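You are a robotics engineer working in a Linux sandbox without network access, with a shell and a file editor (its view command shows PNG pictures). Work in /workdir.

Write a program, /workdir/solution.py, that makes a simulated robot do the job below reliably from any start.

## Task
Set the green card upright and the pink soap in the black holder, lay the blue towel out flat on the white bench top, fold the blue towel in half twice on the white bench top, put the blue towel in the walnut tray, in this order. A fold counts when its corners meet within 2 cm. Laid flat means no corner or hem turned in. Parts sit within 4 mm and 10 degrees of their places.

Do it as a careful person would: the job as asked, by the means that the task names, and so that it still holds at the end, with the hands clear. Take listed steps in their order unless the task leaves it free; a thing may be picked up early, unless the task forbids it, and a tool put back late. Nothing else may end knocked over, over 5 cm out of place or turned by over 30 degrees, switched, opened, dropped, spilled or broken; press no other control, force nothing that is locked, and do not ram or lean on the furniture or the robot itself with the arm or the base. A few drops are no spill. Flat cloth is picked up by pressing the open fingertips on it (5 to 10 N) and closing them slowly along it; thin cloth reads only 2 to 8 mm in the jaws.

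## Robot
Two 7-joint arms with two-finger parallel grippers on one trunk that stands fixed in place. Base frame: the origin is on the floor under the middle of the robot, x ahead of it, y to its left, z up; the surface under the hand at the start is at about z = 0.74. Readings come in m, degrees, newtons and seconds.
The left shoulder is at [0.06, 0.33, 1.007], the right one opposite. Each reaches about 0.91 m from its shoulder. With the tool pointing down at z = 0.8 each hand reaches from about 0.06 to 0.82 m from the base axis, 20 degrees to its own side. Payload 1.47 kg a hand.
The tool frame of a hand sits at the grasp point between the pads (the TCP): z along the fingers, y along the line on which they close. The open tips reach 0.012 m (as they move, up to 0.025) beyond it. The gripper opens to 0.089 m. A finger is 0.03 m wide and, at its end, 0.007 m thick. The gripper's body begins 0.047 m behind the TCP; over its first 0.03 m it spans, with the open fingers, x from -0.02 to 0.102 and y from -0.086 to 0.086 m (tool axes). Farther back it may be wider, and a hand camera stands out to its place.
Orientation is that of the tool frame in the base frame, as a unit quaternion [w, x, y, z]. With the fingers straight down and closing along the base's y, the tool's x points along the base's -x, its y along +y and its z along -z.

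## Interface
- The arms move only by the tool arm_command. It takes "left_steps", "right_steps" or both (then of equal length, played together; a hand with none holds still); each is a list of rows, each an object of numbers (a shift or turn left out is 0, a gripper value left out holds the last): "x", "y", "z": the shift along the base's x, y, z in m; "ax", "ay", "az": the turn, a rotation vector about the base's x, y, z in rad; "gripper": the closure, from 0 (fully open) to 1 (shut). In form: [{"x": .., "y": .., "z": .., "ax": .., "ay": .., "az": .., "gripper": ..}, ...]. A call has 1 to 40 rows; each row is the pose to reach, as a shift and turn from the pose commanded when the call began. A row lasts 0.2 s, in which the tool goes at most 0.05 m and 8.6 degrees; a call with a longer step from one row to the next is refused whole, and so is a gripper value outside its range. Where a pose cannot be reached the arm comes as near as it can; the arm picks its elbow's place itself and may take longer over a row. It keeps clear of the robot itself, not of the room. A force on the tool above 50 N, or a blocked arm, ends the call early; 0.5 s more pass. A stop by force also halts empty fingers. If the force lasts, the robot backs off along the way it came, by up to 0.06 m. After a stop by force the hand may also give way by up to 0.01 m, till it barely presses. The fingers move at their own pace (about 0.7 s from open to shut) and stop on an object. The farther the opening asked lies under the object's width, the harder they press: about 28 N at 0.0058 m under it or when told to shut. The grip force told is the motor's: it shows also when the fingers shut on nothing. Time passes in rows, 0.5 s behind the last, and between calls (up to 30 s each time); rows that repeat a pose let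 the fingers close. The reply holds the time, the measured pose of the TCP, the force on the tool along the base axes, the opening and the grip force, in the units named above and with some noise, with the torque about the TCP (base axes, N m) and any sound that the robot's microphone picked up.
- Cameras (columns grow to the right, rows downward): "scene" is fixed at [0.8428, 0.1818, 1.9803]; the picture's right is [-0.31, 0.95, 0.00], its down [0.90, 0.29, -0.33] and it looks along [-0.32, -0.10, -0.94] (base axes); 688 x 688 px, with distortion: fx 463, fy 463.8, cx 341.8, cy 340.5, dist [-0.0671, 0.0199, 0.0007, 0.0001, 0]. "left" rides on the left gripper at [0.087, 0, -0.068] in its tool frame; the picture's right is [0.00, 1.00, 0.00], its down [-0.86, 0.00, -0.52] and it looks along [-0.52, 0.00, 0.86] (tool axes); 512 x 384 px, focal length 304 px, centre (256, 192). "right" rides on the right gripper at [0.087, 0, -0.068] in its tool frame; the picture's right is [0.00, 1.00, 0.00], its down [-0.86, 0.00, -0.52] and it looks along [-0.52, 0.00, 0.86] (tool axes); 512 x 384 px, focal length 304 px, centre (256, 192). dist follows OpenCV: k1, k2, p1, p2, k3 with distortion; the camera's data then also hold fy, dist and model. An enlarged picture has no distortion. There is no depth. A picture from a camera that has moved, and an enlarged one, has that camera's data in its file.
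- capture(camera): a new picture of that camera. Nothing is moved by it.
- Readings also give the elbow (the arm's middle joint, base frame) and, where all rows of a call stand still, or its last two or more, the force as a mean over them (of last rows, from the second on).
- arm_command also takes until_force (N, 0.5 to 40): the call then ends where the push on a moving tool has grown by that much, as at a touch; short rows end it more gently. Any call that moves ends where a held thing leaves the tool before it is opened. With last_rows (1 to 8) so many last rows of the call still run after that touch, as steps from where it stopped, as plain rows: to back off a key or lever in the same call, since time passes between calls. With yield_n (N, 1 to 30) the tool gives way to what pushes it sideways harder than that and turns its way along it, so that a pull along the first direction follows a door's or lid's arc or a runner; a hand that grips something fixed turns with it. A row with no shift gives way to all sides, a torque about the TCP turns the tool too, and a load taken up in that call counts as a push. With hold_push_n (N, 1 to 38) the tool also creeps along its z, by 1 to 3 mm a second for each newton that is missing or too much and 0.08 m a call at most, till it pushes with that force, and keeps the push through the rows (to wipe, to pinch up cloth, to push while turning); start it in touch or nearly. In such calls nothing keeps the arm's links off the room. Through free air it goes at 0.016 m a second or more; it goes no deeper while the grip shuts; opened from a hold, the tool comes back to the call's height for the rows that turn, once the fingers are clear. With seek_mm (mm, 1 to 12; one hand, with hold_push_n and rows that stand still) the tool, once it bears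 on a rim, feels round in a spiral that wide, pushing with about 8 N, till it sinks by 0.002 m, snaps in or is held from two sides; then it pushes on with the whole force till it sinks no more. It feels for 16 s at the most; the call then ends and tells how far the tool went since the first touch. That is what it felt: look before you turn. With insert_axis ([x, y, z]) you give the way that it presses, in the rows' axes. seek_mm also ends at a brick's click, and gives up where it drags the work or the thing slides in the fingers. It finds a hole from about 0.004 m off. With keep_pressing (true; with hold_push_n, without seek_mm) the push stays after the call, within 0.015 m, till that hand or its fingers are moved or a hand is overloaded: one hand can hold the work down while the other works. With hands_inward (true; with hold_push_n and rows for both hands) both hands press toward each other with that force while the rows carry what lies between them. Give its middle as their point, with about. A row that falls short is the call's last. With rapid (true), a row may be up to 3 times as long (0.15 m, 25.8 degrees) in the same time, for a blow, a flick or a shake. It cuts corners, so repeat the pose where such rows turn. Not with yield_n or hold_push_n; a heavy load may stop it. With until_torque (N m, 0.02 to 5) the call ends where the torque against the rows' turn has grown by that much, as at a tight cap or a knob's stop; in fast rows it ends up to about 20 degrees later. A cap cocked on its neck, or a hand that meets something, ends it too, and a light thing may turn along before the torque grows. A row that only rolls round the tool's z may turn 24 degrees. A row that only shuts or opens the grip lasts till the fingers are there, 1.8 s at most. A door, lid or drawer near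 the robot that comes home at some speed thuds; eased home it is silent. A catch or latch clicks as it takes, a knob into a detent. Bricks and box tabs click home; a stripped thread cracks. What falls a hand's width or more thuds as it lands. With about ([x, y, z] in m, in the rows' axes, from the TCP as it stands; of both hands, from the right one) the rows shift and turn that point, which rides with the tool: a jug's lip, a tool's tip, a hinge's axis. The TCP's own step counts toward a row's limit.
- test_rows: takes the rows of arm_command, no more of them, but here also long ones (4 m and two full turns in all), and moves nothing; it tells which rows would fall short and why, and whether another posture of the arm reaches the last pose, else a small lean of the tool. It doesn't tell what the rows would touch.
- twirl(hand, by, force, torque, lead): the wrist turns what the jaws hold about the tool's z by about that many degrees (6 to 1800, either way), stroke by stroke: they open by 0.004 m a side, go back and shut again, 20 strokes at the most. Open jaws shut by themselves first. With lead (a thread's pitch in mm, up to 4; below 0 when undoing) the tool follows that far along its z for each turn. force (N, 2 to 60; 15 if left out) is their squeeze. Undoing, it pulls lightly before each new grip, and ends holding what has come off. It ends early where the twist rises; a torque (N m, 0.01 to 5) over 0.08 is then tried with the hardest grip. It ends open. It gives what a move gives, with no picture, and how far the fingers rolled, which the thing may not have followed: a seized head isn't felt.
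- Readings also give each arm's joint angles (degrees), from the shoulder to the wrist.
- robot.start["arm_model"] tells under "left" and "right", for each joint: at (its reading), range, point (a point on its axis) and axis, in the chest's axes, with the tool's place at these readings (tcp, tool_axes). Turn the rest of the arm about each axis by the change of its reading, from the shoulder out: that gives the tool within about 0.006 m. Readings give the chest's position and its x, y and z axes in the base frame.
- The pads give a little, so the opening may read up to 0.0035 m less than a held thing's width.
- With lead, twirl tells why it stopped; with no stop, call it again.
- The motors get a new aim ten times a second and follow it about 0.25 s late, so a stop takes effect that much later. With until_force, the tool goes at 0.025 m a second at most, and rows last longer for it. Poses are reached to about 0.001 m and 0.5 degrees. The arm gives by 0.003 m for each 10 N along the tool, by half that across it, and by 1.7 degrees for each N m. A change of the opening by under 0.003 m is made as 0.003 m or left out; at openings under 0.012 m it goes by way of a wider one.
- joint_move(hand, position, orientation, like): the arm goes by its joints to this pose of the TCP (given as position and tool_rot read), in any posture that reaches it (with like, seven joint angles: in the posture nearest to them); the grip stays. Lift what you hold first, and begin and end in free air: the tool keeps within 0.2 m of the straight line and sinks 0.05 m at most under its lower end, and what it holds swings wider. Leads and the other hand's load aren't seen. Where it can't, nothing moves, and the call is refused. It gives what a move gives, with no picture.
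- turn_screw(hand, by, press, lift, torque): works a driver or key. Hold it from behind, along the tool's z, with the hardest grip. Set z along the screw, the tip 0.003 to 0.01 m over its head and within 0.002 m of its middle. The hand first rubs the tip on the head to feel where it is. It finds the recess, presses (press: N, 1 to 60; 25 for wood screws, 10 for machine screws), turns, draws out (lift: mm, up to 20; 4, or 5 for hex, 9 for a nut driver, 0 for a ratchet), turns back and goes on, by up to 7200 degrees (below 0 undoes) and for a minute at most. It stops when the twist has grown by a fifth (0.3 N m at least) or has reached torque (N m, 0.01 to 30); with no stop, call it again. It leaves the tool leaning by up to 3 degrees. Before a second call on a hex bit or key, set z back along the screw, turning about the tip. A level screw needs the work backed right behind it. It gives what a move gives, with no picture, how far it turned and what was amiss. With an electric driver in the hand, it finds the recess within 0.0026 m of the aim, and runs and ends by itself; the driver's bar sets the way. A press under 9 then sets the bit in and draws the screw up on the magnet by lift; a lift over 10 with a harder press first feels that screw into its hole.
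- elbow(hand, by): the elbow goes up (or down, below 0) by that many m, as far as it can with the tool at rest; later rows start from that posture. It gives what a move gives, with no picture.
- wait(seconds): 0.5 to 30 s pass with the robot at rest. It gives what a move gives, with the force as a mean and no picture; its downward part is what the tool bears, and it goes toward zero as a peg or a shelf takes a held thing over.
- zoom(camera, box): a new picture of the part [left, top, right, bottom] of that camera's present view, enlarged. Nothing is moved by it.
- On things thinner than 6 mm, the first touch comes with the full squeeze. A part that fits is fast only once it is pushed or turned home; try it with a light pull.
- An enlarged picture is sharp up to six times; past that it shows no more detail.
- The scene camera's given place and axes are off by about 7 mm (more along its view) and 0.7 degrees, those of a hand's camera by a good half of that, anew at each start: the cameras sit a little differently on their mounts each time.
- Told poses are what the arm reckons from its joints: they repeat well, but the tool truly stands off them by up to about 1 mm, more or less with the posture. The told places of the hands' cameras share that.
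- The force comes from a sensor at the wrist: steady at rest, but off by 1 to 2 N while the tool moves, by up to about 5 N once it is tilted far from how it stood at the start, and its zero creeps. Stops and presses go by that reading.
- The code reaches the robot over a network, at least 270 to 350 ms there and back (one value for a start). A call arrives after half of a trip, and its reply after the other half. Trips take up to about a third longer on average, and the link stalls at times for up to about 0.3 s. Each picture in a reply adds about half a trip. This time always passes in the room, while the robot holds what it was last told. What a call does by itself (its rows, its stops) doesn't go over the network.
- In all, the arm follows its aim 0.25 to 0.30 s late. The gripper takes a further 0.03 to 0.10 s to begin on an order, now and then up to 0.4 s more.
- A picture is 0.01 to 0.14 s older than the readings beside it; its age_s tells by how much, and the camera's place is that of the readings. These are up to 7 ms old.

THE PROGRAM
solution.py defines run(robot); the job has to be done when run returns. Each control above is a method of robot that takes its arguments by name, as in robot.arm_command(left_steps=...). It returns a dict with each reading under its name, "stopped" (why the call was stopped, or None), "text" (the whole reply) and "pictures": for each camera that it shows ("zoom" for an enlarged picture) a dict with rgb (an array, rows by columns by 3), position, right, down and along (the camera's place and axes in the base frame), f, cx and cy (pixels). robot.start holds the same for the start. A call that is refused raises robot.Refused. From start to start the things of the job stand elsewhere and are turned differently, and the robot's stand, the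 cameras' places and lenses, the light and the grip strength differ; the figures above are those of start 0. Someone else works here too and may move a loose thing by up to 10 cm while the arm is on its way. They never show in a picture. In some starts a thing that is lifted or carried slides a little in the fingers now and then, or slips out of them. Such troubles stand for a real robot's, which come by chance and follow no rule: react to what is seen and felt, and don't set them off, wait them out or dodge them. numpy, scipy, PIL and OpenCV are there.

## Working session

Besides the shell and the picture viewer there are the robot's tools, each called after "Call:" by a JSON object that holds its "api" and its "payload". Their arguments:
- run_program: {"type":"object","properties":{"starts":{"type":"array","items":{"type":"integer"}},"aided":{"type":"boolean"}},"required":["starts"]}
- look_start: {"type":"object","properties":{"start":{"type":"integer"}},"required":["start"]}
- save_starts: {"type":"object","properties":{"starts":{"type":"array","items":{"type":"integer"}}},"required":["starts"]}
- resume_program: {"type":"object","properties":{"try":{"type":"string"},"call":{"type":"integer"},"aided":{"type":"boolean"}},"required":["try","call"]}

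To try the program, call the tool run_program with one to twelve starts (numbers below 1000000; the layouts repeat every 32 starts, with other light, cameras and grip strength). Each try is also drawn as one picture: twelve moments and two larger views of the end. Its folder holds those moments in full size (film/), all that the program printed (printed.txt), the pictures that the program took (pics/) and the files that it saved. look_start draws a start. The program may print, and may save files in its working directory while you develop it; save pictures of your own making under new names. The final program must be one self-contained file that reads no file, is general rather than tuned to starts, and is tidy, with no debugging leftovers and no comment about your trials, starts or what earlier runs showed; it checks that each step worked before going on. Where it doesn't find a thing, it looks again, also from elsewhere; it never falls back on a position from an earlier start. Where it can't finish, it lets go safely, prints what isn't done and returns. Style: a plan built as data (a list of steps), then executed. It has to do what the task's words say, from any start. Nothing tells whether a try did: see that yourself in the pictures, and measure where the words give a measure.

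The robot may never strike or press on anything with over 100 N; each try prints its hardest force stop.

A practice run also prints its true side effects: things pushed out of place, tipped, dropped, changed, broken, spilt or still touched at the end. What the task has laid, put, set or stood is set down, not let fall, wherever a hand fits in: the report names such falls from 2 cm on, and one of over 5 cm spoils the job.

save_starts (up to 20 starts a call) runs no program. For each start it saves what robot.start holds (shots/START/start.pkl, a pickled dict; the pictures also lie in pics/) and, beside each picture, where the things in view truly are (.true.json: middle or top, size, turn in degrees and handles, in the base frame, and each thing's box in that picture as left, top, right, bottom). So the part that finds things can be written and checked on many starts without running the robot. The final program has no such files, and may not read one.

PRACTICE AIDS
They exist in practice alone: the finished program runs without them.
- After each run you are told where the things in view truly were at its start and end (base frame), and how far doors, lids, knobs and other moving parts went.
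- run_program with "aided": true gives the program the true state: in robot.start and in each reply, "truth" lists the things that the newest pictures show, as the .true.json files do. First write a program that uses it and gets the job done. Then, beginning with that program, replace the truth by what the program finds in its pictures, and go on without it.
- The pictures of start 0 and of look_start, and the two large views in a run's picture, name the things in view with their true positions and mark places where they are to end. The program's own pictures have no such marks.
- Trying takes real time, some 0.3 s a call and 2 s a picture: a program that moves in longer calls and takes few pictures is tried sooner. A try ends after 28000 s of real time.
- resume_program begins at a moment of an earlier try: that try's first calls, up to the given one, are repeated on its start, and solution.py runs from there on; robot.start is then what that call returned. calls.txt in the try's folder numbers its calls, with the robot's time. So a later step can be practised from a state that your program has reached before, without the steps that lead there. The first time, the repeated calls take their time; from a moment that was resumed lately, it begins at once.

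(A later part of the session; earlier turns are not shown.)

Call:
{"api": "run_program", "payload": {"starts": [6,7,8,9,10,14,24,27,28,29,31,19], "aided": true}}

```text
start 6: the program ran to its end; ended at 784 s after 371 calls; force stops 0; side effects: none; picture: runs/132_start6/film.png
truly, at the start (base frame, m): black holder middle [0.438, 0.737, 0.755], turned -2.0 degrees; green card middle [0.573, 0.628, 0.783], turned -68.0 degrees; pink soap middle [0.443, 0.549, 0.749], turned 114.0 degrees; blue towel middle [0.423, 0.304, 0.759], its own corners [[0.36, 0.277, 0.743], [0.473, 0.202, 0.743], [0.539, 0.447, 0.743], [0.292, 0.318, 0.764]], 32% lying open; white bench top top [0.629, 0.25, 0.74], turned -90.0 degrees; tray top [0.485, -0.129, 0.745], turned -101.0 degrees; walnut tray middle [0.485, -0.129, 0.752], turned -101.0 degrees; cream card middle [0.612, 0.643, 0.783], turned -68.0 degrees; oak card rack middle [0.612, 0.643, 0.751], turned -68.0 degrees; red card middle [0.65, 0.659, 0.783], turned -68.0 degrees
truly, at the end (base frame, m): black holder middle [0.438, 0.737, 0.755], turned -2.0 degrees; green card middle [0.438, 0.769, 0.791], turned 178.0 degrees; pink soap middle [0.438, 0.719, 0.765], turned -2.0 degrees; blue towel middle [0.487, -0.135, 0.759], its own corners [[0.603, -0.093, 0.748], [0.602, -0.102, 0.769], [0.607, -0.095, 0.762], [0.603, -0.092, 0.754]], 25% lying open; white bench top top [0.629, 0.25, 0.74], turned -90.0 degrees; tray top [0.485, -0.129, 0.745], turned -101.0 degrees; cream card middle [0.611, 0.643, 0.783], turned -68.0 degrees; oak card rack middle [0.611, 0.643, 0.751], turned -68.0 degrees; red card middle [0.65, 0.659, 0.783], turned -68.0 degrees

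start 7: the program ran to its end; ended at 487 s after 228 calls; force stops 0; side effects: none; picture: runs/132_start7/film.png
truly, at the start (base frame, m): black holder middle [0.449, 0.642, 0.755], turned 11.0 degrees; green card middle [0.66, 0.514, 0.783], turned -78.0 degrees; pink soap middle [0.52, 0.536, 0.749], turned -6.0 degrees; blue towel middle [0.525, 0.279, 0.759], its own corners [[0.45, 0.236, 0.743], [0.598, 0.197, 0.743], [0.585, 0.445, 0.744], [0.405, 0.23, 0.757]], 31% lying open; white bench top top [0.629, 0.25, 0.74], turned -90.0 degrees; tray top [0.514, -0.017, 0.745], turned -96.0 degrees; walnut tray middle [0.514, -0.017, 0.752], turned -96.0 degrees; cream card middle [0.701, 0.523, 0.783], turned -78.0 degrees; oak card rack middle [0.701, 0.523, 0.751], turned -78.0 degrees; red card middle [0.742, 0.531, 0.783], turned -78.0 degrees
truly, at the end (base frame, m): black holder middle [0.449, 0.642, 0.755], turned 11.0 degrees; green card middle [0.443, 0.674, 0.791], turned -168.0 degrees; pink soap middle [0.454, 0.624, 0.765], turned -168.0 degrees; blue towel middle [0.521, -0.021, 0.759], its own corners [[0.642, 0.029, 0.765], [0.624, 0.035, 0.748], [0.627, 0.033, 0.754], [0.642, 0.039, 0.761]], 27% lying open; white bench top top [0.629, 0.25, 0.74], turned -90.0 degrees; tray top [0.514, -0.017, 0.745], turned -96.0 degrees

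start 8: the program ran to its end; ended at 541 s after 250 calls; force stops 0; side effects: none; picture: runs/132_start8/film.png
truly, at the start (base frame, m): black holder middle [0.326, 0.091, 0.755], turned -164.0 degrees; green card middle [0.62, 0.163, 0.783], turned -112.0 degrees; pink soap middle [0.343, 0.241, 0.749], turned -42.0 degrees; blue towel middle [0.399, -0.127, 0.76], its own corners [[0.321, -0.125, 0.744], [0.418, -0.237, 0.743], [0.548, -0.019, 0.743], [0.27, -0.084, 0.75]], 33% lying open; white bench top top [0.579, -0.15, 0.74], turned -90.0 degrees; tray top [0.468, -0.366, 0.745], turned -74.0 degrees; cream card middle [0.659, 0.148, 0.783], turned -112.0 degrees; oak card rack middle [0.659, 0.148, 0.751], turned -112.0 degrees; red card middle [0.698, 0.132, 0.783], turned -112.0 degrees; walnut tray middle [0.468, -0.366, 0.752], turned -74.0 degrees
truly, at the end (base frame, m): black holder middle [0.326, 0.091, 0.755], turned -164.0 degrees; green card middle [0.336, 0.058, 0.791], turned -164.0 degrees; pink soap middle [0.321, 0.108, 0.765], turned 16.0 degrees; blue towel middle [0.523, -0.094, 0.746], its own corners [[0.641, -0.233, 0.743], [0.616, 0.062, 0.743], [0.614, 0.064, 0.756], [0.642, -0.226, 0.756]], 52% lying open; white bench top top [0.579, -0.15, 0.74], turned -90.0 degrees; tray top [0.478, -0.402, 0.745], turned -74.0 degrees; walnut tray middle [0.478, -0.402, 0.752], turned -74.0 degrees
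trouble: stopped in row 3 (left hand): the held thing left the tool; the commanded pose is now the measured one

start 9: the program ran to its end; ended at 728 s after 463 calls; force stops 0; side effects: gt soap on the floor; picture: runs/132_start9/film.png
truly, at the start (base frame, m): black holder middle [0.455, 0.617, 0.755], turned -88.0 degrees; green card middle [0.721, 0.649, 0.783], turned -125.0 degrees; pink soap middle [0.481, 0.729, 0.749], turned -147.0 degrees; blue towel middle [0.595, 0.305, 0.762], its own corners [[0.529, 0.284, 0.743], [0.642, 0.208, 0.743], [0.679, 0.441, 0.743], [0.498, 0.257, 0.777]], 27% lying open; white bench top top [0.679, 0.3, 0.74], turned -90.0 degrees; tray top [0.526, -0.005, 0.745], turned -98.0 degrees; walnut tray middle [0.526, -0.005, 0.752], turned -98.0 degrees
truly, at the end (base frame, m): black holder middle [0.455, 0.617, 0.755], turned -88.0 degrees; green card middle [0.487, 0.617, 0.791], turned -89.0 degrees; pink soap middle [0.24, 0.527, 0.009], turned -58.0 degrees; blue towel middle [0.595, 0.305, 0.762], its own corners [[0.529, 0.284, 0.743], [0.642, 0.208, 0.743], [0.679, 0.441, 0.743], [0.498, 0.257, 0.777]], 27% lying open; white bench top top [0.679, 0.3, 0.74], turned -90.0 degrees; tray top [0.526, -0.005, 0.745], turned -98.0 degrees
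trouble: the pink soap does not sit well in the hand
trouble: the pink soap is not in the hand
trouble: the pink soap is not to be seen
trouble: the pink soap is not to be seen
trouble: the pink soap is not to be seen
trouble: the pink soap is not to be seen
trouble: the pink soap is not to be seen
trouble: the pink soap is not to be seen
trouble: the pink soap is not to be seen
trouble: the pink soap is not to be seen
trouble: the pink soap is not to be seen
trouble: the pink soap is not to be seen
trouble: the pink soap is not to be seen
trouble: the pink soap is not to be seen
trouble: the pink soap is not to be seen
trouble: the pink soap is not to be seen
trouble: the pink soap is not to be seen
not done: set the pink soap in the black holder
not done: lay the blue towel out flat
not done: fold the blue towel in half
not done: fold the blue towel in half again
not done: put the blue towel in the walnut tray

start 10: the program ran to its end; ended at 910 s after 461 calls; force stops 0; side effects: none; picture: runs/132_start10/film.png
truly, at the start (base frame, m): black holder middle [0.339, 0.468, 0.755], turned 61.0 degrees; green card middle [0.531, 0.525, 0.783], turned -64.0 degrees; pink soap middle [0.423, 0.604, 0.749], turned 17.0 degrees; blue towel middle [0.423, 0.202, 0.761], its own corners [[0.353, 0.198, 0.743], [0.456, 0.102, 0.743], [0.519, 0.346, 0.744], [0.304, 0.182, 0.767]], 29% lying open; white bench top top [0.579, 0.2, 0.74], turned -90.0 degrees; tray top [0.475, -0.134, 0.745], turned -87.0 degrees; cream card middle [0.569, 0.544, 0.783], turned -64.0 degrees; red card middle [0.607, 0.562, 0.783], turned -64.0 degrees; oak card rack middle [0.569, 0.544, 0.751], turned -64.0 degrees; walnut tray middle [0.475, -0.134,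 0.752], turned -87.0 degrees
truly, at the end (base frame, m): black holder middle [0.339, 0.468, 0.755], turned 61.0 degrees; green card middle [0.311, 0.484, 0.791], turned 61.0 degrees; pink soap middle [0.354, 0.46, 0.765], turned -119.0 degrees; blue towel middle [0.54, 0.195, 0.753], its own corners [[0.633, 0.272, 0.753], [0.645, 0.269, 0.756], [0.652, 0.252, 0.759], [0.642, 0.277, 0.746]], 27% lying open; white bench top top [0.579, 0.2, 0.74], turned -90.0 degrees; tray top [0.475, -0.134, 0.745], turned -87.0 degrees; cream card middle [0.569, 0.544, 0.783], turned -64.0 degrees; oak card rack middle [0.569, 0.544, 0.751], turned -64.0 degrees; red card middle [0.607, 0.562, 0.783], turned -64.0 degrees
trouble: the pink soap does not go into the holder
trouble: the pink soap does not go into the holder

start 14: the program ran to its end; ended at 578 s after 365 calls; force stops 0; side effects: none; picture: runs/132_start14/film.png
truly, at the start (base frame, m): black holder middle [0.542, 0.203, 0.755], turned 38.0 degrees; green card middle [0.748, 0.292, 0.783], turned -116.0 degrees; pink soap middle [0.586, 0.382, 0.749], turned 62.0 degrees; blue towel middle [0.556, -0.096, 0.763], its own corners [[0.478, -0.089, 0.743], [0.571, -0.217, 0.749], [0.701, -0.108, 0.75], [0.455, -0.111, 0.748]], 25% lying open; white bench top top [0.729, -0.1, 0.74], turned -90.0 degrees; tray top [0.679, -0.332, 0.745], turned -103.0 degrees; walnut tray middle [0.679, -0.332, 0.752], turned -103.0 degrees
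truly, at the end (base frame, m): black holder middle [0.542, 0.203, 0.755], turned 38.0 degrees; green card middle [0.493, 0.254, 0.757], turned -142.0 degrees; pink soap middle [0.586, 0.382, 0.749], turned 62.0 degrees; blue towel middle [0.556, -0.096, 0.763], its own corners [[0.478, -0.089, 0.743], [0.571, -0.217, 0.749], [0.701, -0.108, 0.75], [0.455, -0.111, 0.748]], 25% lying open; white bench top top [0.729, -0.1, 0.74], turned -90.0 degrees; tray top [0.679, -0.332, 0.745], turned -103.0 degrees
trouble: the green card does not go into the holder
trouble: the green card does not stay in view
trouble: the green card does not stay in view
trouble: the green card does not stay in view
trouble: the green card does not stay in view
trouble: the green card does not stay in view
trouble: the green card does not stay in view
trouble: the green card does not stay in view
trouble: the green card does not stay in view
not done: set the green card upright in the black holder
not done: set the pink soap in the black holder
not done: lay the blue towel out flat
not done: fold the blue towel in half
not done: fold the blue towel in half again
not done: put the blue towel in the walnut tray

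start 24: the program ran to its end; ended at 474 s after 379 calls; force stops 0; side effects: none; picture: runs/132_start24/film.png
truly, at the start (base frame, m): black holder middle [0.505, 0.269, 0.755], turned 174.0 degrees; green card middle [0.727, 0.242, 0.783], turned -117.0 degrees; pink soap middle [0.507, 0.405, 0.749], turned -17.0 degrees; blue towel middle [0.512, -0.02, 0.76], its own corners [[0.454, -0.028, 0.743], [0.549, -0.124, 0.743], [0.598, 0.132, 0.744], [0.386, -0.033, 0.766]], 29% lying open; white bench top top [0.679, -0.05, 0.74], turned -90.0 degrees; tray top [0.602, -0.275, 0.745], turned -81.0 degrees; walnut tray middle [0.602, -0.275, 0.752], turned -81.0 degrees
truly, at the end (base frame, m): black holder middle [0.507, 0.271, 0.755], turned 167.0 degrees; green card middle [0.44, 0.299, 0.754], turned -155.0 degrees; pink soap middle [0.507, 0.405, 0.749], turned -17.0 degrees; blue towel middle [0.512, -0.02, 0.76], its own corners [[0.454, -0.028, 0.743], [0.549, -0.124, 0.743], [0.598, 0.132, 0.744], [0.386, -0.033, 0.766]], 29% lying open; white bench top top [0.679, -0.05, 0.74], turned -90.0 degrees; tray top [0.602, -0.275, 0.745], turned -81.0 degrees
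trouble: stopped in row 3 (left hand): the held thing left the tool; the commanded pose is now the measured one
trouble: the green card does not go into the holder
trouble: the green card does not go into the holder
trouble: the green card does not go into the holder
trouble: the green card does not go into the holder
trouble: the green card does not go into the holder
trouble: stopped in row 10 (left hand): the held thing left the tool; the commanded pose is now the measured one
trouble: the green card does not stay in view
trouble: the green card does not stay in view
trouble: the green card does not stay in view
not done: set the green card upright in the black holder
not done: set the pink soap in the black holder
not done: lay the blue towel out flat
not done: fold the blue towel in half
not done: fold the blue towel in half again
not done: put the blue towel in the walnut tray

start 27: the program ran to its end; ended at 1104 s after 457 calls; force stops 3, the hardest at 50 N; side effects: none; picture: runs/132_start27/film.png
truly, at the start (base frame, m): black holder middle [0.493, 0.039, 0.755], turned -142.0 degrees; green card middle [0.659, 0.065, 0.783], turned -106.0 degrees; pink soap middle [0.637, 0.24, 0.749], turned 127.0 degrees; blue towel middle [0.501, -0.195, 0.762], its own corners [[0.436, -0.199, 0.743], [0.527, -0.301, 0.743], [0.613, -0.07, 0.743], [0.386, -0.203, 0.759]], 29% lying open; white bench top top [0.679, -0.25, 0.74], turned -90.0 degrees; tray top [0.608, -0.556, 0.745], turned -92.0 degrees
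truly, at the end (base frame, m): black holder middle [0.493, 0.039, 0.755], turned -142.0 degrees; green card middle [0.511, 0.013, 0.791], turned 38.0 degrees; pink soap middle [0.482, 0.053, 0.765], turned -142.0 degrees; blue towel middle [0.607, -0.221, 0.744], its own corners [[0.402, -0.385, 0.745], [0.38, -0.088, 0.747], [0.761, -0.063, 0.756], [0.784, -0.357, 0.749]], 93% lying open; white bench top top [0.679, -0.25, 0.74], turned -90.0 degrees; tray top [0.608, -0.556, 0.745], turned -92.0 degrees; walnut tray middle [0.608, -0.556, 0.752], turned -92.0 degrees

start 28: the program ran to its end; ended at 463 s after 224 calls; force stops 0; side effects: none; picture: runs/132_start28/film.png
truly, at the start (base frame, m): black holder middle [0.33, 0.63, 0.755], turned -164.0 degrees; green card middle [0.618, 0.417, 0.783], turned -80.0 degrees; pink soap middle [0.328, 0.456, 0.749], turned -151.0 degrees; blue towel middle [0.526, 0.264, 0.761], its own corners [[0.454, 0.259, 0.743], [0.55, 0.158, 0.743], [0.652, 0.382, 0.765], [0.399, 0.282, 0.766]], 29% lying open; white bench top top [0.579, 0.2, 0.74], turned -90.0 degrees; tray top [0.505, -0.193, 0.745], turned -91.0 degrees; cream card middle [0.66, 0.424, 0.783], turned -80.0 degrees; oak card rack middle [0.66, 0.424, 0.751], turned -80.0 degrees; walnut tray middle [0.505, -0.193, 0.752], turned -91.0 degrees; red card middle [0.701, 0.431, 0.783], turned -80.0 degrees
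truly, at the end (base frame, m): black holder middle [0.33, 0.63, 0.755], turned -164.0 degrees; green card middle [0.339, 0.599, 0.791], turned 16.0 degrees; pink soap middle [0.324, 0.647, 0.765], turned 17.0 degrees; blue towel middle [0.497, -0.192, 0.758], its own corners [[0.605, -0.123, 0.748], [0.606, -0.133, 0.77], [0.603, -0.125, 0.761], [0.598, -0.123, 0.757]], 26% lying open; white bench top top [0.579, 0.2, 0.74], turned -90.0 degrees; tray top [0.505, -0.194, 0.745], turned -91.0 degrees; cream card middle [0.66, 0.424, 0.783], turned -80.0 degrees

start 29: the program ran to its end; ended at 860 s after 414 calls; force stops 0; side effects: none; picture: runs/132_start29/film.png
truly, at the start (base frame, m): black holder middle [0.453, -0.002, 0.755], turned 137.0 degrees; green card middle [0.67, -0.126, 0.783], turned -56.0 degrees; pink soap middle [0.69, 0.018, 0.749], turned 166.0 degrees; blue towel middle [0.596, -0.31, 0.762], its own corners [[0.519, -0.314, 0.743], [0.633, -0.405, 0.743], [0.697, -0.177, 0.743], [0.48, -0.308, 0.79]], 27% lying open; white bench top top [0.729, -0.4, 0.74], turned -90.0 degrees; tray top [0.561, -0.777, 0.745], turned -85.0 degrees
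truly, at the end (base frame, m): black holder middle [0.453, -0.002, 0.755], turned 137.0 degrees; green card middle [0.431, -0.025, 0.791], turned -43.0 degrees; pink soap middle [0.466, 0.011, 0.765], turned 138.0 degrees; blue towel middle [0.567, -0.334, 0.746], its own corners [[0.712, -0.446, 0.743], [0.627, -0.161, 0.744], [0.623, -0.159, 0.754], [0.714, -0.437, 0.753]], 52% lying open; white bench top top [0.729, -0.4, 0.74], turned -90.0 degrees; tray top [0.561, -0.777, 0.745], turned -85.0 degrees
trouble: the pink soap is not in the hand
trouble: the pink soap is not in the hand
trouble: the fingers met something beside the pink soap
trouble: row 4 steps farther than a row can; nothing moved
trouble: an arm fell short
trouble: an arm fell short
trouble: an arm fell short
trouble: an arm fell short
trouble: an arm fell short
trouble: an arm fell short
trouble: an arm fell short
trouble: an arm fell short
trouble: an arm fell short
trouble: an arm fell short
not done: fold the blue towel in half again
not done: put the blue towel in the walnut tray

start 31: the program ran to its end; ended at 1004 s after 451 calls; force stops 0; side effects: none; picture: runs/132_start31/film.png
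truly, at the start (base frame, m): black holder middle [0.376, 0.593, 0.755], turned -54.0 degrees; green card middle [0.626, 0.545, 0.783], turned -60.0 degrees; pink soap middle [0.5, 0.671, 0.749], turned -103.0 degrees; blue towel middle [0.408, 0.348, 0.759], its own corners [[0.341, 0.325, 0.743], [0.453, 0.243, 0.743], [0.521, 0.493, 0.743], [0.29, 0.342, 0.761]], 32% lying open; white bench top top [0.579, 0.3, 0.74], turned -90.0 degrees; tray top [0.476, -0.048, 0.745], turned -83.0 degrees; walnut tray middle [0.476, -0.048, 0.752], turned -83.0 degrees; cream card middle [0.662, 0.565, 0.783], turned -60.0 degrees; oak card rack middle [0.663, 0.565, 0.751], turned -60.0 degrees; red card middle [0.699, 0.586, 0.783], turned -60.0 degrees
truly, at the end (base frame, m): black holder middle [0.376, 0.593, 0.755], turned -54.0 degrees; green card middle [0.403, 0.612, 0.791], turned 126.0 degrees; pink soap middle [0.362, 0.583, 0.765], turned -54.0 degrees; blue towel middle [0.473, -0.08, 0.758], its own corners [[0.561, 0.013, 0.748], [0.551, 0.007, 0.767], [0.552, 0.015, 0.759], [0.557, 0.012, 0.754]], 26% lying open; white bench top top [0.579, 0.3, 0.74], turned -90.0 degrees; tray top [0.48, -0.077, 0.745], turned -83.0 degrees; cream card middle [0.662, 0.565, 0.783], turned -60.0 degrees

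start 19: the program ran to its end; ended at 430 s after 211 calls; force stops 0; side effects: none; picture: runs/132_start19/film.png
truly, at the start (base frame, m): black holder middle [0.349, 0.172, 0.755], turned 97.0 degrees; green card middle [0.537, 0.246, 0.783], turned -70.0 degrees; pink soap middle [0.294, 0.28, 0.749], turned -130.0 degrees; blue towel middle [0.483, -0.047, 0.759], its own corners [[0.4, -0.048, 0.743], [0.506, -0.157, 0.743], [0.606, 0.088, 0.744], [0.353, -0.033, 0.76]], 34% lying open; white bench top top [0.529, -0.1, 0.74], turned -90.0 degrees; tray top [0.5, -0.456, 0.745], turned -65.0 degrees; cream card middle [0.577, 0.26, 0.783], turned -70.0 degrees; red card middle [0.616, 0.275, 0.783], turned -70.0 degrees; oak card rack middle [0.577, 0.26, 0.751], turned -70.0 degrees; walnut tray middle [0.5, -0.456, 0.752], turned -65.0 degrees
truly, at the end (base frame, m): black holder middle [0.349, 0.172, 0.755], turned 97.0 degrees; green card middle [0.318, 0.169, 0.791], turned -83.0 degrees; pink soap middle [0.368, 0.174, 0.765], turned 97.0 degrees; blue towel middle [0.496, -0.469, 0.758], its own corners [[0.567, -0.365, 0.761], [0.567, -0.366, 0.755], [0.567, -0.364, 0.748], [0.572, -0.374, 0.772]], 26% lying open; white bench top top [0.529, -0.1, 0.74], turned -90.0 degrees; tray top [0.5, -0.456, 0.745], turned -65.0 degrees; walnut tray middle [0.5, -0.456, 0.752], turned -65.0 degrees; cream card middle [0.577, 0.26, 0.783], turned -70.0 degrees
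```

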